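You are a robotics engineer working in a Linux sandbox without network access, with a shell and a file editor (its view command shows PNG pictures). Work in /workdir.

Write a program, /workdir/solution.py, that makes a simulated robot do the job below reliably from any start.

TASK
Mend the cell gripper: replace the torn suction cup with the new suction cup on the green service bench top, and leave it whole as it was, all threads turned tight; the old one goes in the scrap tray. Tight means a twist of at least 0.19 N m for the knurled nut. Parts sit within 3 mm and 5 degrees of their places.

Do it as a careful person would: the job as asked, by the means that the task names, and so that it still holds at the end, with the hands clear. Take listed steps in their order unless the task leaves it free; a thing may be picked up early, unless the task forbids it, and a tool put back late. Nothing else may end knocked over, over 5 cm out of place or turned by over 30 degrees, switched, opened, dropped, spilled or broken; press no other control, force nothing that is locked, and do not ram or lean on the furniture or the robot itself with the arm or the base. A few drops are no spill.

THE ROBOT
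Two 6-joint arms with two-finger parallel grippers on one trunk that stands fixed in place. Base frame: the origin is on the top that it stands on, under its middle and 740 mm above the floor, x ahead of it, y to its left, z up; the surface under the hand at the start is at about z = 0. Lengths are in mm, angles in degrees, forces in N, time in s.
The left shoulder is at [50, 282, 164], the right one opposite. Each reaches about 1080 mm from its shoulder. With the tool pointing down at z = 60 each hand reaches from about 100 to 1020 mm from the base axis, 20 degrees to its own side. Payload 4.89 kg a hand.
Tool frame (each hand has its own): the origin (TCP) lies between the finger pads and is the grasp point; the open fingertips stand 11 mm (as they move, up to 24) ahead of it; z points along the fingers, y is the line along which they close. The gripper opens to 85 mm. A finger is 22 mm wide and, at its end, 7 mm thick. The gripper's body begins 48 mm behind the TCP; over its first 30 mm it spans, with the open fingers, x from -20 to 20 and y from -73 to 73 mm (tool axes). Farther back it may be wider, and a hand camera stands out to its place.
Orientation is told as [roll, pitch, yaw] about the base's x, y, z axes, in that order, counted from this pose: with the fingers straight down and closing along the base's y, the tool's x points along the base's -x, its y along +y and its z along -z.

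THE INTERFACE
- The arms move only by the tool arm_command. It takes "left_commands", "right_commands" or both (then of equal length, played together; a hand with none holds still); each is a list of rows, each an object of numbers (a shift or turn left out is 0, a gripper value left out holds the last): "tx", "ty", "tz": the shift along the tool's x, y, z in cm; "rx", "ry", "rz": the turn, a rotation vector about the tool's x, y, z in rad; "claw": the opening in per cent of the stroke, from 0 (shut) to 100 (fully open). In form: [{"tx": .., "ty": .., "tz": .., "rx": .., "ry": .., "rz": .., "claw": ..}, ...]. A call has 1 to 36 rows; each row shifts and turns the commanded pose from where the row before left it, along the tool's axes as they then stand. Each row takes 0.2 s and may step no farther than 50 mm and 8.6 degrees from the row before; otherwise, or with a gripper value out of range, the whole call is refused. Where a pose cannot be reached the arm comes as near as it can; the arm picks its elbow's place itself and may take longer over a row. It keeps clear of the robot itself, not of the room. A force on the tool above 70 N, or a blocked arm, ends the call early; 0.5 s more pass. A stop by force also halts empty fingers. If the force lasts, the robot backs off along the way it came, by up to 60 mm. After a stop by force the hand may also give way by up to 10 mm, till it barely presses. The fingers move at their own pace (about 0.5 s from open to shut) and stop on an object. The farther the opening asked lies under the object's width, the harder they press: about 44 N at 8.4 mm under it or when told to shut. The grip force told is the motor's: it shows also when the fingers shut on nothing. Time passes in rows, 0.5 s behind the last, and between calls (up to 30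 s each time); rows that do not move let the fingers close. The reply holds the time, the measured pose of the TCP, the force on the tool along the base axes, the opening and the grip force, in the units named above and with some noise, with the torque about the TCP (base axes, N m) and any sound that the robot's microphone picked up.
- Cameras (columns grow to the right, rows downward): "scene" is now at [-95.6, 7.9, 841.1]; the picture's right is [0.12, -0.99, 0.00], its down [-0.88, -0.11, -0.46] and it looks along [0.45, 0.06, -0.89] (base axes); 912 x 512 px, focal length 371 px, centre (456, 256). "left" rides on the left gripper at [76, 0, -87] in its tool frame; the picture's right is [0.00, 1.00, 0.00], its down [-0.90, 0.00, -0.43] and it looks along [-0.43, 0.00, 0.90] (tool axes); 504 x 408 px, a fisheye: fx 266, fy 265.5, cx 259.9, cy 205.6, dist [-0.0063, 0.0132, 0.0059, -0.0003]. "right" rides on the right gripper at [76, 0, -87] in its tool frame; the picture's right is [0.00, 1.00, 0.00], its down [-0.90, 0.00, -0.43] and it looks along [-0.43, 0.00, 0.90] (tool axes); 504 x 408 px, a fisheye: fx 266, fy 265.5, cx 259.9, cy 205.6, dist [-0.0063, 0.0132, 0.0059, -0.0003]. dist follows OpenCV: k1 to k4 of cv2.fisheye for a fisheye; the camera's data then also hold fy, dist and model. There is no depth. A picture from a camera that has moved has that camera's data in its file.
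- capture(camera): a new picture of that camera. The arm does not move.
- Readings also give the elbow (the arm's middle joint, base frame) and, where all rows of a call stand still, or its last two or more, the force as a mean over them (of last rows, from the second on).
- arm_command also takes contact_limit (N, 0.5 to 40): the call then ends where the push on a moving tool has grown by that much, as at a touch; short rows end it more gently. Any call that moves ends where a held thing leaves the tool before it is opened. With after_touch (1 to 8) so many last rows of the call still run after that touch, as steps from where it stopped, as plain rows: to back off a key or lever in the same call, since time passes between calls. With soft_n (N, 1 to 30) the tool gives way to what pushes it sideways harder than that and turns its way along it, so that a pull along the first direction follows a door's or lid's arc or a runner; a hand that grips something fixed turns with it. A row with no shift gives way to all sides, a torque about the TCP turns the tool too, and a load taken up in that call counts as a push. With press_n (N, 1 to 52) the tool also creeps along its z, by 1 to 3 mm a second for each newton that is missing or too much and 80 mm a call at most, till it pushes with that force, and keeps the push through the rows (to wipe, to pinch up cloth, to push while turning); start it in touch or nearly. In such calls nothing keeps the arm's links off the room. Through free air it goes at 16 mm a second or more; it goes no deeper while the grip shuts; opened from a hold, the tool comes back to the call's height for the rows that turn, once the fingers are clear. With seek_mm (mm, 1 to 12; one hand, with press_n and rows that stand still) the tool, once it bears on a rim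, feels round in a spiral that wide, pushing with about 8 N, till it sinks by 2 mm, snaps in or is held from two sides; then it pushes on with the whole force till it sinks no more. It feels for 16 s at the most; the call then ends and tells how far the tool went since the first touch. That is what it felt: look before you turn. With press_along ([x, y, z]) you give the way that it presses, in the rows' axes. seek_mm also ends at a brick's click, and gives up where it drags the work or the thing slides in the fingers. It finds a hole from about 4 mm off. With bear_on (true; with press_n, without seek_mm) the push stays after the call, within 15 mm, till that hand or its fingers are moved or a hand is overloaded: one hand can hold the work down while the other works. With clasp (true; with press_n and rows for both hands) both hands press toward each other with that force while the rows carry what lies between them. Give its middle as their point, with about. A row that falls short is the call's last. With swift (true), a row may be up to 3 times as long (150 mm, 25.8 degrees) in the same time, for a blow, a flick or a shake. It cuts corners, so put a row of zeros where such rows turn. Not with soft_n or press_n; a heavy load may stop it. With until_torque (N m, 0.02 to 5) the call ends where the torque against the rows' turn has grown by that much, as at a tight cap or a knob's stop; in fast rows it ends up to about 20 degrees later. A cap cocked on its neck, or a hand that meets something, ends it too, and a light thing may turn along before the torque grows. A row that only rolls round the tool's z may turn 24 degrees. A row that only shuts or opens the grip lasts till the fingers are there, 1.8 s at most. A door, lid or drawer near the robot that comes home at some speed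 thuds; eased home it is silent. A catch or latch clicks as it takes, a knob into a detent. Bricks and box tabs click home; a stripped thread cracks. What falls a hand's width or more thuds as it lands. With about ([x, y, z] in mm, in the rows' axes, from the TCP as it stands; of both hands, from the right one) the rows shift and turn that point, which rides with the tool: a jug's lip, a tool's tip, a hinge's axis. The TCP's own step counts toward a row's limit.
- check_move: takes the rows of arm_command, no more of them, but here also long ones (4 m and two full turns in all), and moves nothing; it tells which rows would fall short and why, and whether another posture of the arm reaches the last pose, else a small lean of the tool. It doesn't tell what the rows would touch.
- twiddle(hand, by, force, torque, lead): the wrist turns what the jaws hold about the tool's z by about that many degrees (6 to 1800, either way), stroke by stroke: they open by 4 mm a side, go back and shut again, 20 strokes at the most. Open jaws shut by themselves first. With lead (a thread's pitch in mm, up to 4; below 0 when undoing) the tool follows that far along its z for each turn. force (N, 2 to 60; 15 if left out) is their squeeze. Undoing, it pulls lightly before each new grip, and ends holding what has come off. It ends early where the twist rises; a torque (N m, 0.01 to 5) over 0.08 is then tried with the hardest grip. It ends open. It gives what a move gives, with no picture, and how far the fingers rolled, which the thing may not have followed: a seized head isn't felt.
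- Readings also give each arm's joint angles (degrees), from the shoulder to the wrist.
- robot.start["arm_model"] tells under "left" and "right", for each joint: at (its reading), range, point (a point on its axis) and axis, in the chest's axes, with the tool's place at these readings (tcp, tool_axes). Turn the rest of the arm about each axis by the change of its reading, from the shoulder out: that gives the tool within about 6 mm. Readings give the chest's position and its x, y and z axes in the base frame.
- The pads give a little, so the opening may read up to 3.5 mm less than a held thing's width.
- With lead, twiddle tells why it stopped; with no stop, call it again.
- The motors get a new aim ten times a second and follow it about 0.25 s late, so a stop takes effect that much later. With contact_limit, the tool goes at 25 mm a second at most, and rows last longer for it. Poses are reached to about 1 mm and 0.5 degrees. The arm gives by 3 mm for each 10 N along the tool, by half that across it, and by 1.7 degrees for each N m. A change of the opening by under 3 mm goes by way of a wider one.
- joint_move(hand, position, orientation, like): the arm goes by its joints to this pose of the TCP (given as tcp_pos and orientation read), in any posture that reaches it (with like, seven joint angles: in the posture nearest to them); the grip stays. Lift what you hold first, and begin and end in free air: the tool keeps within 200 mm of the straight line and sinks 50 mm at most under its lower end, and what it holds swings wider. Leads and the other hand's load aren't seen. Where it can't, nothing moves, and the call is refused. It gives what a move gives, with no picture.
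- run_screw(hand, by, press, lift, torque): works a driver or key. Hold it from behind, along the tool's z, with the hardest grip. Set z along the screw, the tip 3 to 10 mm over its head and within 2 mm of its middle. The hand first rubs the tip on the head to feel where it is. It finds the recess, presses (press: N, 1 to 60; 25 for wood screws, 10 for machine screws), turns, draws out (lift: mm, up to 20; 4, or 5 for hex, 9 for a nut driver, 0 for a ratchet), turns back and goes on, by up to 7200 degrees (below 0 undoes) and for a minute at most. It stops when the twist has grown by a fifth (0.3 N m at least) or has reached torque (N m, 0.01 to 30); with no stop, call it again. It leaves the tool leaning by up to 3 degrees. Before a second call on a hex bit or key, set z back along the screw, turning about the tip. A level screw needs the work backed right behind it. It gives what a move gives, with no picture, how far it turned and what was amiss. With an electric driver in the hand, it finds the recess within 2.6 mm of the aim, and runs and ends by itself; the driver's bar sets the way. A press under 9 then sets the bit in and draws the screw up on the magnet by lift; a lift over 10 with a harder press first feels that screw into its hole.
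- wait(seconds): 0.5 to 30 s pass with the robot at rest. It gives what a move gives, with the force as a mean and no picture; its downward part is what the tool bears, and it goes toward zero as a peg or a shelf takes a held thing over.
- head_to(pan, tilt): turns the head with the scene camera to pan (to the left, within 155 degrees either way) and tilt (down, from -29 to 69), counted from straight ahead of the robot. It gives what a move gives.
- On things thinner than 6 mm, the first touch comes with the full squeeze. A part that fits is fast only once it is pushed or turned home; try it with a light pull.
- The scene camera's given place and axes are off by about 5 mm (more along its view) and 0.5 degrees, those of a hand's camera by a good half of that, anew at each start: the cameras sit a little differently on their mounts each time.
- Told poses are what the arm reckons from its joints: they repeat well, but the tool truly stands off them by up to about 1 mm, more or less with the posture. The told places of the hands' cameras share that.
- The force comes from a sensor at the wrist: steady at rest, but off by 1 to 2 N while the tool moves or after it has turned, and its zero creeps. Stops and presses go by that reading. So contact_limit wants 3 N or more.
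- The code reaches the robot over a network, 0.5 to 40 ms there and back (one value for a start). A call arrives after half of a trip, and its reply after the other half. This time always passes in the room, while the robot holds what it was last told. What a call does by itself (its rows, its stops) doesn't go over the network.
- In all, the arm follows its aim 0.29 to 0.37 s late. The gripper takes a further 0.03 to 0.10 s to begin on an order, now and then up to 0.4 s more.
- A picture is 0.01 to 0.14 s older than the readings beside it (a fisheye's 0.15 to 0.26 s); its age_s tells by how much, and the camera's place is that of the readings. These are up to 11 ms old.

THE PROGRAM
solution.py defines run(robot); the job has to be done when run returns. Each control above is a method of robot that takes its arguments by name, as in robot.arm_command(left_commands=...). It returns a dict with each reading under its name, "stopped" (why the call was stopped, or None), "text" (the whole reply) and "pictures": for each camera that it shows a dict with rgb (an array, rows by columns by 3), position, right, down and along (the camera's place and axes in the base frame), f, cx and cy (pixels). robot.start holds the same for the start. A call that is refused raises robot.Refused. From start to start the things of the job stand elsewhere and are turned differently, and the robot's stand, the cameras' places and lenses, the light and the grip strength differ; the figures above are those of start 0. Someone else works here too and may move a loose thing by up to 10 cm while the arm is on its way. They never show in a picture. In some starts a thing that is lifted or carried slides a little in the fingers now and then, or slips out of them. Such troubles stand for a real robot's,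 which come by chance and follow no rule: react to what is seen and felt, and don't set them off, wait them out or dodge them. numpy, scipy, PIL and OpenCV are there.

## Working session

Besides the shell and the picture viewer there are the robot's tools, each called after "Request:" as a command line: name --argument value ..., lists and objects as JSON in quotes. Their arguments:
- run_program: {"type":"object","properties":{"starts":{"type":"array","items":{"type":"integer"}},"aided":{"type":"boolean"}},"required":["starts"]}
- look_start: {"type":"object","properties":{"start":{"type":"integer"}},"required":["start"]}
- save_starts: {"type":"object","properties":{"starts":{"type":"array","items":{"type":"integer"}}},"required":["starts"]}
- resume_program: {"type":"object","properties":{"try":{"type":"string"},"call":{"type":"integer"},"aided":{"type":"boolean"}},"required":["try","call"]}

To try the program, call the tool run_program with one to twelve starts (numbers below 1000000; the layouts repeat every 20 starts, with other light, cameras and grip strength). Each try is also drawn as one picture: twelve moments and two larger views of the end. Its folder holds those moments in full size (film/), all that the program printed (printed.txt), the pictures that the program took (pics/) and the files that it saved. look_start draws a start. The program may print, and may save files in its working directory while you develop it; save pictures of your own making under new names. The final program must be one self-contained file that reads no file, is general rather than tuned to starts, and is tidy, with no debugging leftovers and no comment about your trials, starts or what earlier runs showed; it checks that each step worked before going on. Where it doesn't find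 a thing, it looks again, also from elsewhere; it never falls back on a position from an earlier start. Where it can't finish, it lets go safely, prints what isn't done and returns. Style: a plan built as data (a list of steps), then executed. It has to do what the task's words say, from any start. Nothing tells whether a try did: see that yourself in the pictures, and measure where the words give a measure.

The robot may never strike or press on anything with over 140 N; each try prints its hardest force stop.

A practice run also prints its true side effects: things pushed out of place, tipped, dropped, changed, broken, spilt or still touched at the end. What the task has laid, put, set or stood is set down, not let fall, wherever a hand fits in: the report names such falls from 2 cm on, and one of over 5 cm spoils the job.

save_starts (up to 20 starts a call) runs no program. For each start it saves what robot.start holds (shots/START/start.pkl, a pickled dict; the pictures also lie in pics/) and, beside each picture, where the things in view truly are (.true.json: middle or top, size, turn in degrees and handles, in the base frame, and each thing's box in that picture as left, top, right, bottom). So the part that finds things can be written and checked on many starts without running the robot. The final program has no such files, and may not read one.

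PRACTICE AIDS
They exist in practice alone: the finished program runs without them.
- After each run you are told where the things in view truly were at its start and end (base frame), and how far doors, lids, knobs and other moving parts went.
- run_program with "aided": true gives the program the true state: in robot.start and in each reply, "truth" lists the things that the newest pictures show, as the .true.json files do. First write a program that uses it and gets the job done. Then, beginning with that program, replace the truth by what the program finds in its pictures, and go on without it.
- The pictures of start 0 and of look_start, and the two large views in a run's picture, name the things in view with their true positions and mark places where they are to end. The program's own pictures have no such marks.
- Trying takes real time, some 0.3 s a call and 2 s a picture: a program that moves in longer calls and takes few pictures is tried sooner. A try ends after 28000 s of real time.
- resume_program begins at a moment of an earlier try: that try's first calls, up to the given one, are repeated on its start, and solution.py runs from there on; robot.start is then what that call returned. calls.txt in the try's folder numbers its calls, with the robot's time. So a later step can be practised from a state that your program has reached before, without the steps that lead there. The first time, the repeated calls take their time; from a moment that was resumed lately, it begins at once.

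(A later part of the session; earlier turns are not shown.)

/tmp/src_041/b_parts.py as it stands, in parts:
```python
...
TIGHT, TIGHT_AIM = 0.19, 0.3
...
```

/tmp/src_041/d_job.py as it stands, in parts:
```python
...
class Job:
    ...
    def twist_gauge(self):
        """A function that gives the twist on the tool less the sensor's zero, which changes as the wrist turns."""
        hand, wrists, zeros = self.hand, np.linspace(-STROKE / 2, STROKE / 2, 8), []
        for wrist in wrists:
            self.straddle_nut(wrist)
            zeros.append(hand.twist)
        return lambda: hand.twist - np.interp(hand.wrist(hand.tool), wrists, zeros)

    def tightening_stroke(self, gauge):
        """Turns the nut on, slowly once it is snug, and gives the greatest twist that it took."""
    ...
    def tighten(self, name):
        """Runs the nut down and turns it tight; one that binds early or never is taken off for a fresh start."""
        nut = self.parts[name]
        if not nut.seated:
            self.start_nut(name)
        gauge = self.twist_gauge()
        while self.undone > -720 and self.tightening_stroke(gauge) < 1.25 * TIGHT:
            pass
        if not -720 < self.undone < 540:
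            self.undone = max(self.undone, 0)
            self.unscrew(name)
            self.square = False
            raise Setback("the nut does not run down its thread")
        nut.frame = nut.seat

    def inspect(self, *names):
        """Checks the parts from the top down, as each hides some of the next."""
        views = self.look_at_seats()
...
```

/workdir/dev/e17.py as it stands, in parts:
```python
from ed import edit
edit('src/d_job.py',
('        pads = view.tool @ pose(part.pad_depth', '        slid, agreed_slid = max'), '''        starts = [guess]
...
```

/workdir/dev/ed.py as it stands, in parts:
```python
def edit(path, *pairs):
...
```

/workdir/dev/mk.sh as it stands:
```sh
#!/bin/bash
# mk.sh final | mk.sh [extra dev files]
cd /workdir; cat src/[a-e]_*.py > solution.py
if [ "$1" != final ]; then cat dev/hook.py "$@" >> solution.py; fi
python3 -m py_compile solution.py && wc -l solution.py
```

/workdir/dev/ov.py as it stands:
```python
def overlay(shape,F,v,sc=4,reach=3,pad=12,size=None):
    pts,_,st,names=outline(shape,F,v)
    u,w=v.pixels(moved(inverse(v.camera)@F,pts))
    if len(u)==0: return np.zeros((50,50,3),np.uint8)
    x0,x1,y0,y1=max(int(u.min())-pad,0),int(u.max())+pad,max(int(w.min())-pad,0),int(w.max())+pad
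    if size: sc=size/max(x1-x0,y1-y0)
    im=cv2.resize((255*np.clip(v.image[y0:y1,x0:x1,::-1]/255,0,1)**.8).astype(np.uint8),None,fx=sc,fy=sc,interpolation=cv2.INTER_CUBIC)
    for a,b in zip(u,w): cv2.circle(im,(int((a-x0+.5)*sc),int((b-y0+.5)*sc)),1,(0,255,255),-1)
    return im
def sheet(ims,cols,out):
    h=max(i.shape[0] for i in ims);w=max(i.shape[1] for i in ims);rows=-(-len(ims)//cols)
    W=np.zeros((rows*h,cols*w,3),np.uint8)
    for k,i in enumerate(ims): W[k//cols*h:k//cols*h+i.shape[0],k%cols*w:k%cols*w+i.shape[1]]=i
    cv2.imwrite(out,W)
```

View /workdir/runs/041_start411/film.png

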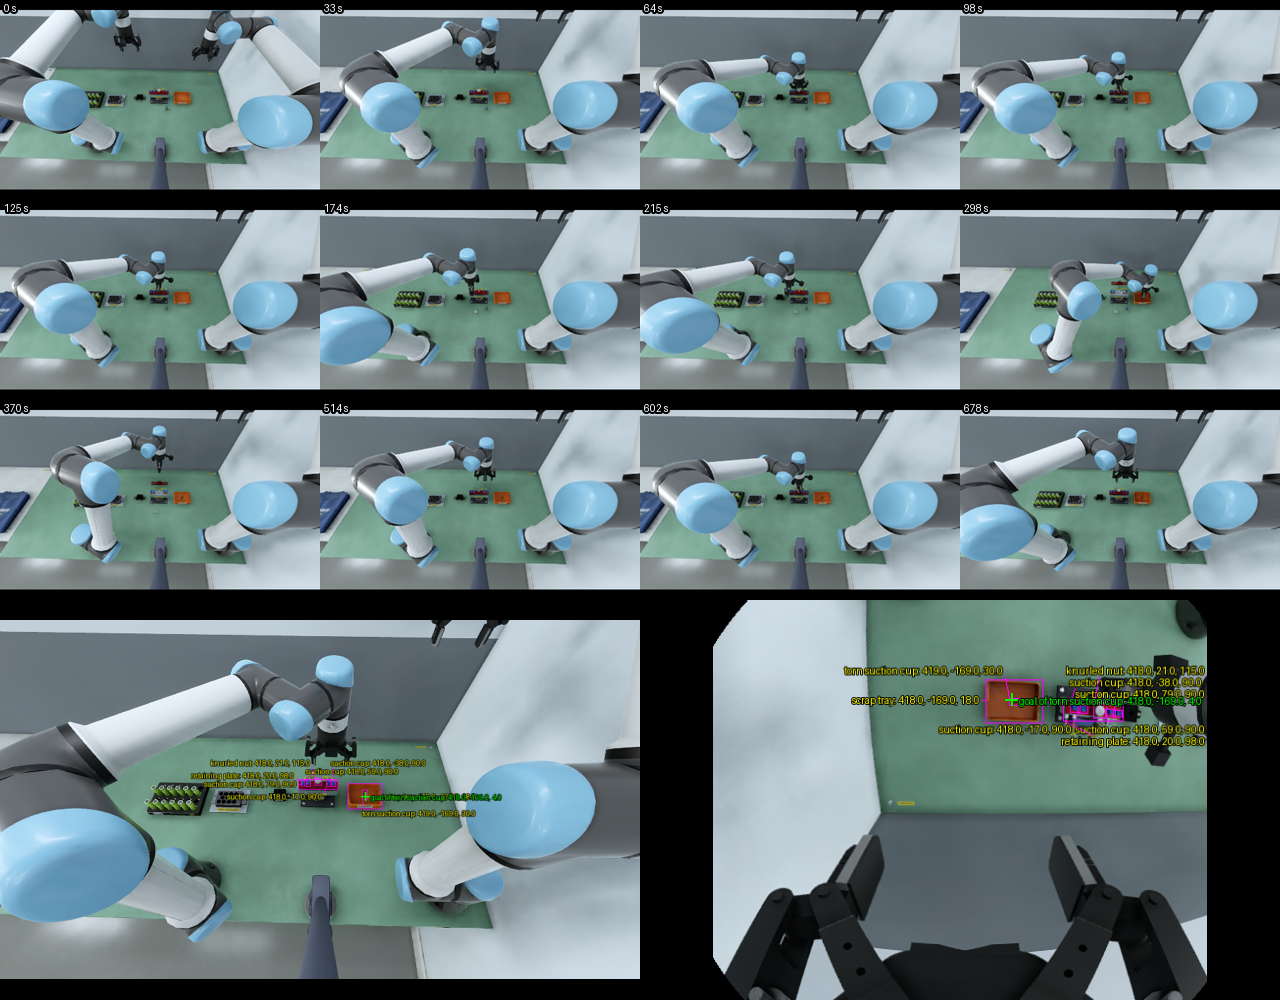

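```bash
cd /workdir; python3 - <<'E'
import sys; sys.path.insert(0,'dev')
from ed import edit
edit('src/d_job.py',
'''        gauge = self.twist_gauge()
        while self.undone > -720 and self.tightening_stroke(gauge) < 1.25 * TIGHT:
            pass
''','''        gauge, twist = self.twist_gauge(), 0.0
        while self.undone > -720 and twist < 1.25 * TIGHT:
            twist = self.tightening_stroke(gauge)
''',
'''        nut.frame = nut.seat

''','''        nut.frame = nut.seat
        print(f"The nut is tight at {twist:.2f} N m.")

''')
E
dev/mk.sh final
```

```text
1438 solution.py
```

Request:
run_program --starts '[412,413,414,415,416,417,418,419,520,521,522,527]'

```text
start 412: the program ran to its end; ended at 561 s after 403 calls; force stops 0; side effects: none; picture: runs/042_start412/film.png
truly, at the start (base frame, mm): suction cup middle [268.0, 9.0, 90.0], turned -90.0 degrees; suction cup middle [268.0, 30.0, 90.0], turned -90.0 degrees; suction cup middle [369.0, 40.0, 26.0], turned 92.0 degrees; suction cup middle [268.0, -87.0, 90.0], turned -90.0 degrees; retaining plate middle [268.0, -29.0, 98.0], turned -90.0 degrees; knurled nut middle [268.0, -29.0, 115.0], turned -90.0 degrees; torn suction cup middle [268.0, -67.0, 90.0], turned -90.0 degrees; grip scrap top [268.0, -219.0, 4.0], turned -90.0 degrees; scrap tray middle [268.0, -219.0, 18.0], turned -90.0 degrees
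truly, at the end (base frame, mm): suction cup middle [268.0, 9.0, 90.0], turned -90.0 degrees; suction cup middle [268.0, 29.0, 90.0], turned -90.0 degrees; suction cup middle [268.0, -67.0, 90.0], turned 112.0 degrees; suction cup middle [268.0, -88.0, 90.0], turned -90.0 degrees; retaining plate middle [268.0, -28.0, 98.0], turned -90.0 degrees; knurled nut middle [268.0, -29.0, 115.0], turned -53.0 degrees; torn suction cup middle [271.0, -220.0, 30.0], turned -100.0 degrees; grip scrap top [268.0, -219.0, 4.0], turned -90.0 degrees; scrap tray middle [268.0, -219.0, 18.0], turned -90.0 degrees
The nut is tight at 0.30 N m.
The cell gripper is mended.

start 413: the program ran to its end; ended at 616 s after 434 calls; force stops 0; side effects: none; picture: runs/042_start413/film.png
truly, at the start (base frame, mm): suction cup middle [368.0, 9.0, 90.0], turned -90.0 degrees; suction cup middle [368.0, 30.0, 90.0], turned -90.0 degrees; suction cup middle [344.0, 166.0, 27.0], turned 140.0 degrees; suction cup middle [368.0, -87.0, 90.0], turned -90.0 degrees; retaining plate middle [368.0, -29.0, 98.0], turned -90.0 degrees; knurled nut middle [368.0, -29.0, 115.0], turned -90.0 degrees; torn suction cup middle [368.0, -67.0, 90.0], turned -90.0 degrees; grip scrap top [368.0, -219.0, 4.0], turned -90.0 degrees; scrap tray middle [368.0, -219.0, 18.0], turned -90.0 degrees
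truly, at the end (base frame, mm): suction cup middle [368.0, 9.0, 90.0], turned -90.0 degrees; suction cup middle [368.0, 30.0, 90.0], turned -90.0 degrees; suction cup middle [368.0, -67.0, 90.0], turned 79.0 degrees; suction cup middle [368.0, -87.0, 90.0], turned -90.0 degrees; retaining plate middle [368.0, -29.0, 98.0], turned -90.0 degrees; knurled nut middle [368.0, -29.0, 115.0], turned -130.0 degrees; torn suction cup middle [369.0, -219.0, 30.0], turned -100.0 degrees; grip scrap top [368.0, -219.0, 4.0], turned -90.0 degrees; scrap tray middle [368.0, -219.0, 18.0], turned -90.0 degrees
The nut is tight at 0.33 N m.
The cell gripper is mended.

start 414: the program ran to its end; ended at 547 s after 401 calls; force stops 0; side effects: none; picture: runs/042_start414/film.png
truly, at the start (base frame, mm): suction cup middle [318.0, 9.0, 90.0], turned -90.0 degrees; suction cup middle [318.0, 30.0, 90.0], turned -90.0 degrees; suction cup middle [246.0, 88.0, 26.0], turned -140.0 degrees; suction cup middle [318.0, -87.0, 90.0], turned -90.0 degrees; retaining plate middle [318.0, -29.0, 98.0], turned -90.0 degrees; knurled nut middle [318.0, -29.0, 115.0], turned -90.0 degrees; torn suction cup middle [318.0, -67.0, 90.0], turned -90.0 degrees; grip scrap top [361.0, -165.0, 4.0], turned -165.0 degrees; scrap tray middle [361.0, -165.0, 18.0], turned -165.0 degrees
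truly, at the end (base frame, mm): suction cup middle [318.0, 9.0, 90.0], turned -90.0 degrees; suction cup middle [318.0, 30.0, 90.0], turned -90.0 degrees; suction cup middle [318.0, -66.0, 90.0], turned -142.0 degrees; suction cup middle [318.0, -87.0, 90.0], turned -90.0 degrees; retaining plate middle [318.0, -28.0, 98.0], turned -90.0 degrees; knurled nut middle [318.0, -29.0, 115.0], turned -130.0 degrees; torn suction cup middle [363.0, -165.0, 30.0], turned -95.0 degrees; grip scrap top [361.0, -165.0, 4.0], turned -165.0 degrees; scrap tray middle [361.0, -165.0, 18.0], turned -165.0 degrees
The nut is tight at 0.31 N m.
The cell gripper is mended.

start 415: the program ran to its end; ended at 522 s after 396 calls; force stops 0; side effects: none; picture: runs/042_start415/film.png
truly, at the start (base frame, mm): suction cup middle [268.0, 59.0, 90.0], turned -90.0 degrees; suction cup middle [268.0, 80.0, 90.0], turned -90.0 degrees; suction cup middle [165.0, -38.0, 26.0], turned -149.0 degrees; suction cup middle [268.0, -37.0, 90.0], turned -90.0 degrees; retaining plate middle [268.0, 21.0, 98.0], turned -90.0 degrees; knurled nut middle [268.0, 21.0, 115.0], turned -90.0 degrees; torn suction cup middle [268.0, -17.0, 90.0], turned -90.0 degrees; grip scrap top [253.0, -129.0, 4.0], turned 4.0 degrees; scrap tray middle [253.0, -129.0, 18.0], turned 4.0 degrees
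truly, at the end (base frame, mm): suction cup middle [268.0, 59.0, 90.0], turned -90.0 degrees; suction cup middle [268.0, 80.0, 90.0], turned -90.0 degrees; suction cup middle [268.0, -17.0, 90.0], turned 163.0 degrees; suction cup middle [268.0, -37.0, 90.0], turned -90.0 degrees; retaining plate middle [268.0, 22.0, 98.0], turned -90.0 degrees; knurled nut middle [268.0, 21.0, 115.0], turned -105.0 degrees; torn suction cup middle [255.0, -130.0, 30.0], turned -106.0 degrees; grip scrap top [253.0, -129.0, 4.0], turned 4.0 degrees; scrap tray middle [253.0, -129.0, 18.0], turned 4.0 degrees
The nut is tight at 0.32 N m.
The cell gripper is mended.

start 416: the program ran to its end; ended at 598 s after 431 calls; force stops 0; side effects: none; picture: runs/042_start416/film.png
truly, at the start (base frame, mm): suction cup middle [418.0, -41.0, 90.0], turned -90.0 degrees; suction cup middle [418.0, -20.0, 90.0], turned -90.0 degrees; suction cup middle [479.0, -10.0, 26.0], turned 81.0 degrees; suction cup middle [418.0, -137.0, 90.0], turned -90.0 degrees; retaining plate middle [418.0, -79.0, 98.0], turned -90.0 degrees; knurled nut middle [418.0, -79.0, 115.0], turned -90.0 degrees; torn suction cup middle [418.0, -117.0, 90.0], turned -90.0 degrees; grip scrap top [418.0, -269.0, 4.0], turned -90.0 degrees; scrap tray middle [418.0, -269.0, 18.0], turned -90.0 degrees
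truly, at the end (base frame, mm): suction cup middle [418.0, -41.0, 90.0], turned -90.0 degrees; suction cup middle [418.0, -20.0, 90.0], turned -90.0 degrees; suction cup middle [418.0, -117.0, 90.0], turned 100.0 degrees; suction cup middle [418.0, -137.0, 90.0], turned -90.0 degrees; retaining plate middle [418.0, -79.0, 98.0], turned -90.0 degrees; knurled nut middle [418.0, -79.0, 115.0], turned -87.0 degrees; torn suction cup middle [418.0, -269.0, 30.0], turned -101.0 degrees; grip scrap top [418.0, -269.0, 4.0], turned -90.0 degrees; scrap tray middle [418.0, -269.0, 18.0], turned -90.0 degrees
put the retaining plate back: the plate is no longer where it was seen
The nut is tight at 0.31 N m.
The cell gripper is mended.

start 417: the program ran to its end; ended at 558 s after 402 calls; force stops 0; side effects: none; picture: runs/042_start417/film.png
truly, at the start (base frame, mm): suction cup middle [318.0, 59.0, 90.0], turned -90.0 degrees; suction cup middle [318.0, 80.0, 90.0], turned -90.0 degrees; suction cup middle [234.0, 156.0, 26.0], turned 115.0 degrees; suction cup middle [318.0, -37.0, 90.0], turned -90.0 degrees; retaining plate middle [318.0, 21.0, 98.0], turned -90.0 degrees; knurled nut middle [318.0, 21.0, 115.0], turned -90.0 degrees; torn suction cup middle [318.0, -17.0, 90.0], turned -90.0 degrees; grip scrap top [318.0, -169.0, 4.0], turned -90.0 degrees; scrap tray middle [318.0, -169.0, 18.0], turned -90.0 degrees
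truly, at the end (base frame, mm): suction cup middle [318.0, 59.0, 90.0], turned -90.0 degrees; suction cup middle [318.0, 80.0, 90.0], turned -90.0 degrees; suction cup middle [318.0, -17.0, 90.0], turned 175.0 degrees; suction cup middle [318.0, -37.0, 90.0], turned -90.0 degrees; retaining plate middle [318.0, 20.0, 98.0], turned -90.0 degrees; knurled nut middle [318.0, 21.0, 115.0], turned -126.0 degrees; torn suction cup middle [319.0, -170.0, 30.0], turned -100.0 degrees; grip scrap top [319.0, -169.0, 4.0], turned -90.0 degrees; scrap tray middle [319.0, -169.0, 18.0], turned -90.0 degrees
The nut is tight at 0.30 N m.
The cell gripper is mended.

start 418: the program ran to its end; ended at 566 s after 416 calls; force stops 0; side effects: none; picture: runs/042_start418/film.png
truly, at the start (base frame, mm): suction cup middle [368.0, 9.0, 90.0], turned -90.0 degrees; suction cup middle [368.0, 30.0, 90.0], turned -90.0 degrees; suction cup middle [236.0, 108.0, 26.0], turned 47.0 degrees; suction cup middle [368.0, -87.0, 90.0], turned -90.0 degrees; retaining plate middle [368.0, -29.0, 98.0], turned -90.0 degrees; knurled nut middle [368.0, -29.0, 115.0], turned -90.0 degrees; torn suction cup middle [368.0, -67.0, 90.0], turned -90.0 degrees; grip scrap top [368.0, -219.0, 4.0], turned -90.0 degrees; scrap tray middle [368.0, -219.0, 18.0], turned -90.0 degrees; battery cell middle [354.0, 461.0, 37.0], turned 107.0 degrees; battery cell middle [354.0, 493.0, 37.0], turned 40.0 degrees
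truly, at the end (base frame, mm): suction cup middle [368.0, 9.0, 90.0], turned -90.0 degrees; suction cup middle [368.0, 30.0, 90.0], turned -90.0 degrees; suction cup middle [368.0, -67.0, 90.0], turned 27.0 degrees; suction cup middle [368.0, -88.0, 90.0], turned -90.0 degrees; retaining plate middle [368.0, -30.0, 98.0], turned -90.0 degrees; knurled nut middle [368.0, -29.0, 115.0], turned -133.0 degrees; torn suction cup middle [368.0, -220.0, 30.0], turned -100.0 degrees; grip scrap top [368.0, -219.0, 4.0], turned -90.0 degrees; scrap tray middle [368.0, -219.0, 18.0], turned -90.0 degrees
The nut is tight at 0.31 N m.
The cell gripper is mended.

start 419: the program ran to its end; ended at 537 s after 406 calls; force stops 0; side effects: none; picture: runs/042_start419/film.png
truly, at the start (base frame, mm): suction cup middle [318.0, 59.0, 90.0], turned -90.0 degrees; suction cup middle [318.0, 80.0, 90.0], turned -90.0 degrees; suction cup middle [260.0, -42.0, 26.0], turned -4.0 degrees; suction cup middle [318.0, -37.0, 90.0], turned -90.0 degrees; retaining plate middle [318.0, 21.0, 98.0], turned -90.0 degrees; knurled nut middle [318.0, 21.0, 115.0], turned -90.0 degrees; torn suction cup middle [318.0, -17.0, 90.0], turned -90.0 degrees; grip scrap top [318.0, -169.0, 4.0], turned -90.0 degrees
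truly, at the end (base frame, mm): suction cup middle [318.0, 59.0, 90.0], turned -90.0 degrees; suction cup middle [318.0, 80.0, 90.0], turned -90.0 degrees; suction cup middle [319.0, -16.0, 90.0], turned 54.0 degrees; suction cup middle [318.0, -37.0, 90.0], turned -90.0 degrees; retaining plate middle [318.0, 21.0, 98.0], turned -90.0 degrees; knurled nut middle [318.0, 21.0, 115.0], turned -145.0 degrees; torn suction cup middle [319.0, -169.0, 30.0], turned -100.0 degrees; grip scrap top [318.0, -169.0, 4.0], turned -90.0 degrees; scrap tray middle [318.0, -169.0, 18.0], turned -90.0 degrees
The nut is tight at 0.35 N m.
The cell gripper is mended.

start 520: the program ran to its end; ended at 651 s after 465 calls; force stops 0; side effects: none; picture: runs/042_start520/film.png
truly, at the start (base frame, mm): suction cup middle [368.0, 59.0, 90.0], turned -90.0 degrees; suction cup middle [368.0, 80.0, 90.0], turned -90.0 degrees; suction cup middle [263.0, -11.0, 26.0], turned -177.0 degrees; suction cup middle [368.0, -37.0, 90.0], turned -90.0 degrees; retaining plate middle [368.0, 21.0, 98.0], turned -90.0 degrees; knurled nut middle [368.0, 21.0, 115.0], turned -90.0 degrees; torn suction cup middle [368.0, -17.0, 90.0], turned -90.0 degrees; grip scrap top [379.0, -137.0, 4.0], turned -99.0 degrees; scrap tray middle [379.0, -137.0, 18.0], turned -99.0 degrees
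truly, at the end (base frame, mm): suction cup middle [368.0, 59.0, 90.0], turned -90.0 degrees; suction cup middle [368.0, 79.0, 90.0], turned -90.0 degrees; suction cup middle [368.0, -17.0, 90.0], turned -177.0 degrees; suction cup middle [368.0, -37.0, 90.0], turned -90.0 degrees; retaining plate middle [369.0, 21.0, 98.0], turned -90.0 degrees; knurled nut middle [368.0, 21.0, 115.0], turned -138.0 degrees; torn suction cup middle [380.0, -138.0, 30.0], turned -89.0 degrees; grip scrap top [379.0, -137.0, 4.0], turned -99.0 degrees; scrap tray middle [379.0, -137.0, 18.0], turned -99.0 degrees
set the nut aside: the nut slipped out of the fingers
The nut is tight at 0.33 N m.
The cell gripper is mended.

start 521: the program ran to its end; ended at 556 s after 400 calls; force stops 0; side effects: none; picture: runs/042_start521/film.png
truly, at the start (base frame, mm): suction cup middle [318.0, 9.0, 90.0], turned -90.0 degrees; suction cup middle [318.0, 30.0, 90.0], turned -90.0 degrees; suction cup middle [419.0, 74.0, 26.0], turned 137.0 degrees; suction cup middle [318.0, -87.0, 90.0], turned -90.0 degrees; retaining plate middle [318.0, -29.0, 98.0], turned -90.0 degrees; knurled nut middle [318.0, -29.0, 115.0], turned -90.0 degrees; torn suction cup middle [318.0, -67.0, 90.0], turned -90.0 degrees; grip scrap top [358.0, -178.0, 4.0], turned 106.0 degrees; scrap tray middle [358.0, -178.0, 18.0], turned 106.0 degrees
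truly, at the end (base frame, mm): suction cup middle [318.0, 9.0, 90.0], turned -90.0 degrees; suction cup middle [318.0, 30.0, 90.0], turned -90.0 degrees; suction cup middle [318.0, -67.0, 90.0], turned 104.0 degrees; suction cup middle [318.0, -87.0, 90.0], turned -90.0 degrees; retaining plate middle [318.0, -29.0, 98.0], turned -90.0 degrees; knurled nut middle [318.0, -29.0, 115.0], turned -129.0 degrees; torn suction cup middle [360.0, -178.0, 30.0], turned -84.0 degrees; grip scrap top [359.0, -178.0, 4.0], turned 106.0 degrees; scrap tray middle [359.0, -178.0, 18.0], turned 106.0 degrees
The nut is tight at 0.30 N m.
The cell gripper is mended.

start 522: the program ran to its end; ended at 616 s after 460 calls; force stops 0; side effects: none; picture: runs/042_start522/film.png
truly, at the start (base frame, mm): suction cup middle [268.0, 9.0, 90.0], turned -90.0 degrees; suction cup middle [268.0, 30.0, 90.0], turned -90.0 degrees; suction cup middle [306.0, 134.0, 26.0], turned 30.0 degrees; suction cup middle [268.0, -87.0, 90.0], turned -90.0 degrees; retaining plate middle [268.0, -29.0, 98.0], turned -90.0 degrees; knurled nut middle [268.0, -29.0, 115.0], turned -90.0 degrees; torn suction cup middle [268.0, -67.0, 90.0], turned -90.0 degrees; grip scrap top [267.0, -185.0, 4.0], turned 17.0 degrees; scrap tray middle [267.0, -185.0, 18.0], turned 17.0 degrees
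truly, at the end (base frame, mm): suction cup middle [268.0, 9.0, 90.0], turned -90.0 degrees; suction cup middle [268.0, 29.0, 90.0], turned -90.0 degrees; suction cup middle [268.0, -67.0, 90.0], turned -51.0 degrees; suction cup middle [268.0, -87.0, 90.0], turned -90.0 degrees; retaining plate middle [269.0, -29.0, 98.0], turned -90.0 degrees; knurled nut middle [268.0, -29.0, 115.0], turned -84.0 degrees; torn suction cup middle [268.0, -186.0, 30.0], turned -93.0 degrees; grip scrap top [267.0, -186.0, 4.0], turned 17.0 degrees; scrap tray middle [267.0, -186.0, 18.0], turned 17.0 degrees
put the retaining plate back: the plate is no longer where it was seen
The nut is tight at 0.33 N m.
The cell gripper is mended.

start 527: the program ran to its end; ended at 826 s after 682 calls; force stops 0; side effects: none; picture: runs/042_start527/film.png
truly, at the start (base frame, mm): suction cup middle [268.0, 59.0, 90.0], turned -90.0 degrees; suction cup middle [268.0, 80.0, 90.0], turned -90.0 degrees; suction cup middle [184.0, 142.0, 26.0], turned -42.0 degrees; suction cup middle [268.0, -37.0, 90.0], turned -90.0 degrees; retaining plate middle [268.0, 21.0, 98.0], turned -90.0 degrees; knurled nut middle [268.0, 21.0, 115.0], turned -90.0 degrees; torn suction cup middle [268.0, -17.0, 90.0], turned -90.0 degrees; grip scrap top [268.0, -169.0, 4.0], turned -90.0 degrees; scrap tray middle [268.0, -169.0, 18.0], turned -90.0 degrees
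truly, at the end (base frame, mm): suction cup middle [268.0, 59.0, 90.0], turned -90.0 degrees; suction cup middle [268.0, 80.0, 90.0], turned -90.0 degrees; suction cup middle [268.0, -17.0, 90.0], turned -52.0 degrees; suction cup middle [268.0, -38.0, 90.0], turned -90.0 degrees; retaining plate middle [268.0, 20.0, 98.0], turned -90.0 degrees; knurled nut middle [268.0, 21.0, 115.0], turned -98.0 degrees; torn suction cup middle [268.0, -170.0, 30.0], turned -89.0 degrees; grip scrap top [268.0, -169.0, 4.0], turned -90.0 degrees; scrap tray middle [268.0, -169.0, 18.0], turned -90.0 degrees
set the retaining plate aside: the plate slipped out of the fingers
set the retaining plate aside: the plate does not lift freely
put the retaining plate back: the plate is no longer where it was seen
The nut is tight at 0.32 N m.
The cell gripper is mended.
```

```bash
cd /workdir; python3 - <<'E'
import glob
from PIL import Image, ImageDraw
ds=sorted(glob.glob('runs/042_*'))
S=Image.new('RGB',(4*380,3*260))
for i,d in enumerate(ds):
    p=sorted(glob.glob(d+'/pics/*left*.png'))[-1]
    im=Image.open(p).convert('RGB').crop((70,60,355,255)).resize((380,260),Image.LANCZOS)
    ImageDraw.Draw(im).text((4,4),d[-3:],fill='yellow'); S.paste(im,(i%4*380,i//4*260))
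S.save('/tmp/ends042.png')
ps=sorted(glob.glob('runs/042_start527/pics/*left*.png')); print(len(ps), [p.split('/')[-1] for p in ps])
S=Image.new('RGB',(4*378,3*306))
for i,p in enumerate(ps[8:20]):
    im=Image.open(p).convert('RGB').resize((378,306)); ImageDraw.Draw(im).text((4,4),p.split('/')[-1],fill='yellow'); S.paste(im,(i%4*378,i//4*306))
S.save('/tmp/s527.png')
E
```

```text
98 ['000_left.png', '005_left.png', '012_left.png', '019_left.png', '026_left.png', '033_left.png', '040_left.png', '044_left.png', '110_left.png', '133_left.png', '136_left.png', '143_left.png', '146_left.png', '153_left.png', '156_left.png', '162_left.png', '166_left.png', '171_left.png', '174_left.png', '179_left.png', '182_left.png', '188_left.png', '192_left.png', '198_left.png', '201_left.png', '207_left.png', '210_left.png', '214_left.png', '217_left.png', '223_left.png', '226_left.png', '233_left.png', '245_left.png', '248_left.png', '255_left.png', '258_left.png', '264_left.png', '267_left.png', '273_left.png', '276_left.png', '281_left.png', '284_left.png', '289_left.png', '292_left.png', '298_left.png', '301_left.png', '307_left.png', '310_left.png', '316_left.png', '319_left.png', '325_left.png', '329_left.png', '334_left.png', '337_left.png', '342_left.png', '345_left.png', '350_left.png', '353_left.png', '359_left.png', '362_left.png', '368_left.png', '372_left.png', '377_left.png', '380_left.png', '384_left.png', '387_left.png', '395_left.png', '405_left.png', '416_left.png', '419_left.png', '434_left.png', '446_left.png', '449_left.png', '454_left.png', '457_left.png', '465_left.png', '474_left.png', '487_left.png', '490_left.png', '495_left.png', '498_left.png', '506_left.png', '512_left.png', '515_left.png', '521_left.png', '524_left.png', '533_left.png', '542_left.png', '555_left.png',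 '558_left.png', '562_left.png', '565_left.png', '572_left.png', '582_left.png', '593_left.png', '596_left.png', '731_left.png', '734_left.png']
```

View /tmp/ends042.png

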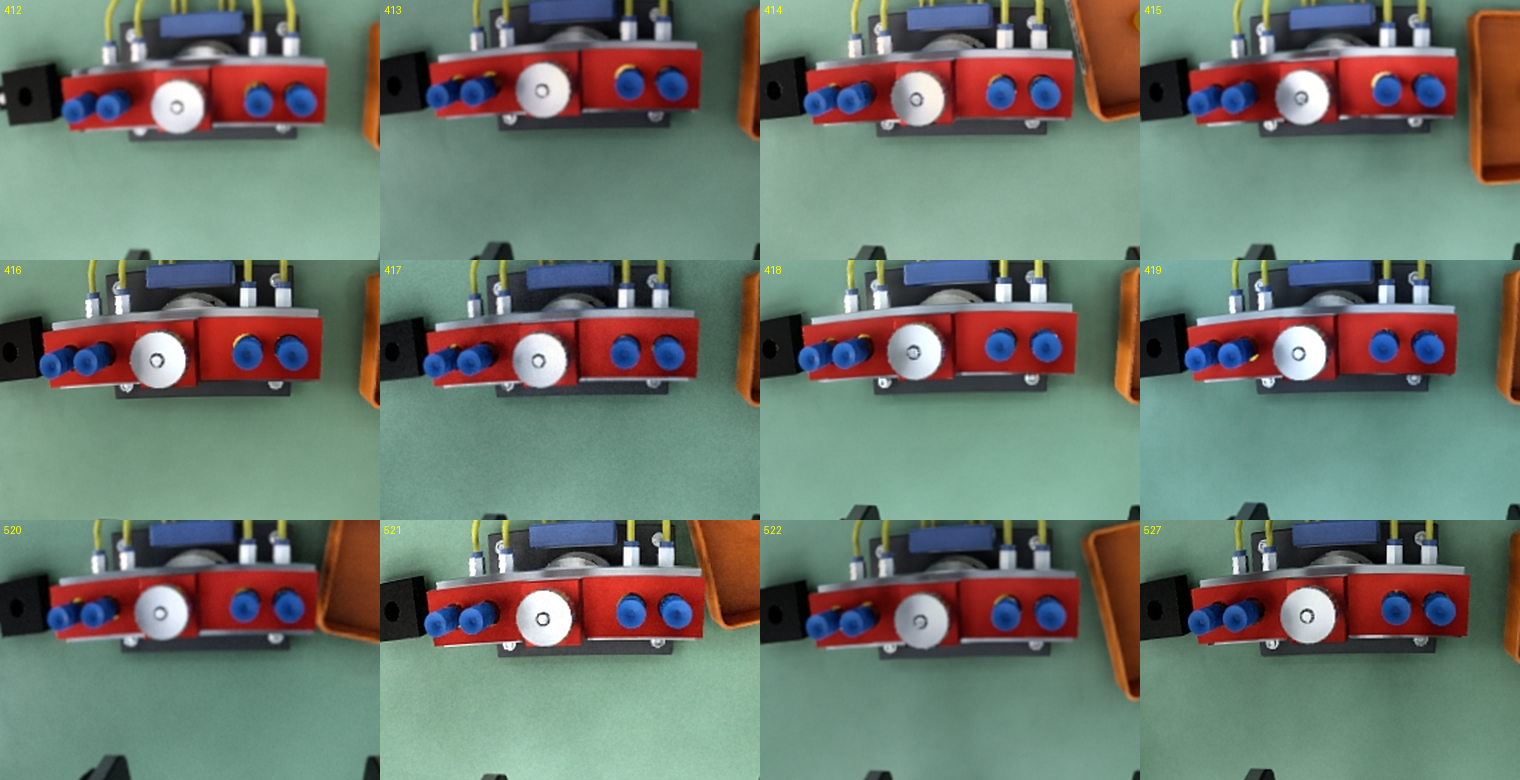

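View /tmp/s527.png

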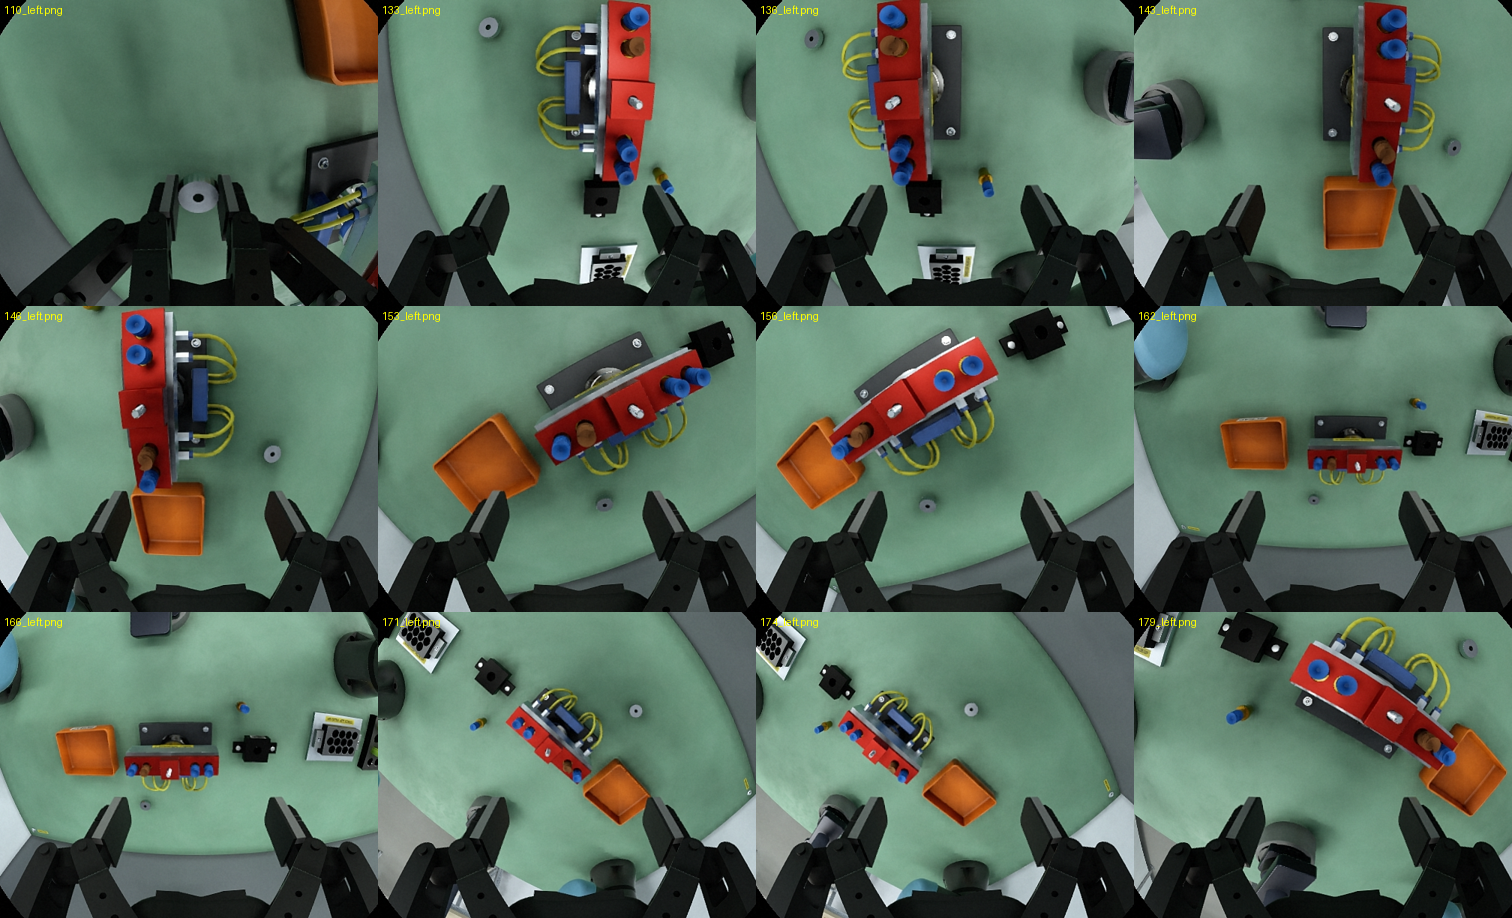

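```bash
cd /workdir; cp solution.py /tmp/final_042.py; cp -r src /tmp/src_042; dev/mk.sh; cat dev/lib.py
```

```text
1528 solution.py
import glob,pickle,time,json
for _f in sorted(glob.glob('/workdir/src/[a-e]_*.py')): exec(compile(open(_f).read(),_f,'exec'))
exec(open('/workdir/dev/ov.py').read())
np.set_printoptions(suppress=True,precision=2,linewidth=200)
def load(f,mount=None):
    p=pickle.load(open(f,'rb')); R=Rotation.from_euler('xyz',p['rpy'],degrees=True).as_matrix()@DOWN
    return View(p,p.get('mount',np.eye(4)) if mount is None else mount,pose(p['tcp'],R),finger_boxes(float(p['gap'])))
class Fake:
    Refused=KeyError
    def __init__(s,k): s.start=pickle.load(open(f'/workdir/shots/{k%20}/start.pkl','rb'))
def loadjob(f):
    import builtins; builtins._G=globals()
    return pickle.load(open('/workdir/runs/'+f,'rb'))[1]
```

Request:
run_program --starts '[527,413,411,520]' --aided true

```text
start 527: the program ran to its end; ended at 550 s after 401 calls; force stops 0; side effects: none; picture: runs/043_start527/film.png
truly, at the start (base frame, mm): suction cup middle [268.0, 59.0, 90.0], turned -90.0 degrees; suction cup middle [268.0, 80.0, 90.0], turned -90.0 degrees; suction cup middle [184.0, 142.0, 26.0], turned -42.0 degrees; suction cup middle [268.0, -37.0, 90.0], turned -90.0 degrees; retaining plate middle [268.0, 21.0, 98.0], turned -90.0 degrees; knurled nut middle [268.0, 21.0, 115.0], turned -90.0 degrees; torn suction cup middle [268.0, -17.0, 90.0], turned -90.0 degrees; grip scrap top [268.0, -169.0, 4.0], turned -90.0 degrees; scrap tray middle [268.0, -169.0, 18.0], turned -90.0 degrees
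truly, at the end (base frame, mm): suction cup middle [268.0, 59.0, 90.0], turned -90.0 degrees; suction cup middle [269.0, 80.0, 90.0], turned -90.0 degrees; suction cup middle [268.0, -17.0, 90.0], turned -71.0 degrees; suction cup middle [268.0, -38.0, 90.0], turned -90.0 degrees; retaining plate middle [268.0, 20.0, 98.0], turned -90.0 degrees; knurled nut middle [268.0, 21.0, 115.0], turned -107.0 degrees; torn suction cup middle [268.0, -169.0, 30.0], turned -101.0 degrees; grip scrap top [268.0, -169.0, 4.0], turned -90.0 degrees; scrap tray middle [268.0, -169.0, 18.0], turned -90.0 degrees
The nut is tight at 0.33 N m.
The cell gripper is mended.

start 413: the program ran to its end; ended at 620 s after 435 calls; force stops 0; side effects: none; picture: runs/043_start413/film.png
truly, at the start (base frame, mm): suction cup middle [368.0, 9.0, 90.0], turned -90.0 degrees; suction cup middle [368.0, 30.0, 90.0], turned -90.0 degrees; suction cup middle [344.0, 166.0, 27.0], turned 140.0 degrees; suction cup middle [368.0, -87.0, 90.0], turned -90.0 degrees; retaining plate middle [368.0, -29.0, 98.0], turned -90.0 degrees; knurled nut middle [368.0, -29.0, 115.0], turned -90.0 degrees; torn suction cup middle [368.0, -67.0, 90.0], turned -90.0 degrees; grip scrap top [368.0, -219.0, 4.0], turned -90.0 degrees; scrap tray middle [368.0, -219.0, 18.0], turned -90.0 degrees
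truly, at the end (base frame, mm): suction cup middle [368.0, 9.0, 90.0], turned -90.0 degrees; suction cup middle [368.0, 30.0, 90.0], turned -90.0 degrees; suction cup middle [368.0, -66.0, 90.0], turned 71.0 degrees; suction cup middle [368.0, -87.0, 90.0], turned -90.0 degrees; retaining plate middle [368.0, -29.0, 98.0], turned -90.0 degrees; knurled nut middle [368.0, -29.0, 115.0], turned -136.0 degrees; torn suction cup middle [369.0, -219.0, 30.0], turned -100.0 degrees; grip scrap top [368.0, -219.0, 4.0], turned -90.0 degrees; scrap tray middle [368.0, -219.0, 18.0], turned -90.0 degrees
The nut is tight at 0.36 N m.
The cell gripper is mended.

start 411: the program ran to its end; ended at 550 s after 404 calls; force stops 0; side effects: none; picture: runs/043_start411/film.png
truly, at the start (base frame, mm): suction cup middle [418.0, 59.0, 90.0], turned -90.0 degrees; suction cup middle [418.0, 80.0, 90.0], turned -90.0 degrees; suction cup middle [316.0, -42.0, 26.0], turned 140.0 degrees; suction cup middle [418.0, -37.0, 90.0], turned -90.0 degrees; retaining plate middle [418.0, 21.0, 98.0], turned -90.0 degrees; knurled nut middle [418.0, 21.0, 115.0], turned -90.0 degrees; torn suction cup middle [418.0, -17.0, 90.0], turned -90.0 degrees; grip scrap top [418.0, -169.0, 4.0], turned -90.0 degrees; scrap tray middle [418.0, -169.0, 18.0], turned -90.0 degrees
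truly, at the end (base frame, mm): suction cup middle [418.0, 59.0, 90.0], turned -90.0 degrees; suction cup middle [418.0, 80.0, 90.0], turned -90.0 degrees; suction cup middle [418.0, -17.0, 90.0], turned 150.0 degrees; suction cup middle [418.0, -38.0, 90.0], turned -90.0 degrees; retaining plate middle [418.0, 22.0, 98.0], turned -90.0 degrees; knurled nut middle [418.0, 21.0, 115.0], turned -109.0 degrees; torn suction cup middle [419.0, -169.0, 30.0], turned -100.0 degrees; grip scrap top [418.0, -169.0, 4.0], turned -90.0 degrees; scrap tray middle [418.0, -169.0, 18.0], turned -90.0 degrees
The nut is tight at 0.31 N m.
The cell gripper is mended.

start 520: the program ran to its end; ended at 542 s after 392 calls; force stops 0; side effects: none; picture: runs/043_start520/film.png
truly, at the start (base frame, mm): suction cup middle [368.0, 59.0, 90.0], turned -90.0 degrees; suction cup middle [368.0, 80.0, 90.0], turned -90.0 degrees; suction cup middle [263.0, -11.0, 26.0], turned -177.0 degrees; suction cup middle [368.0, -37.0, 90.0], turned -90.0 degrees; retaining plate middle [368.0, 21.0, 98.0], turned -90.0 degrees; knurled nut middle [368.0, 21.0, 115.0], turned -90.0 degrees; torn suction cup middle [368.0, -17.0, 90.0], turned -90.0 degrees; grip scrap top [379.0, -137.0, 4.0], turned -99.0 degrees; scrap tray middle [379.0, -137.0, 18.0], turned -99.0 degrees
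truly, at the end (base frame, mm): suction cup middle [368.0, 59.0, 90.0], turned -90.0 degrees; suction cup middle [368.0, 79.0, 90.0], turned -90.0 degrees; suction cup middle [368.0, -17.0, 90.0], turned -177.0 degrees; suction cup middle [368.0, -38.0, 90.0], turned -90.0 degrees; retaining plate middle [368.0, 22.0, 98.0], turned -90.0 degrees; knurled nut middle [368.0, 21.0, 115.0], turned -129.0 degrees; torn suction cup middle [380.0, -137.0, 30.0], turned -90.0 degrees; grip scrap top [379.0, -138.0, 4.0], turned -99.0 degrees; scrap tray middle [379.0, -138.0, 18.0], turned -99.0 degrees
The nut is tight at 0.42 N m.
The cell gripper is mended.
```

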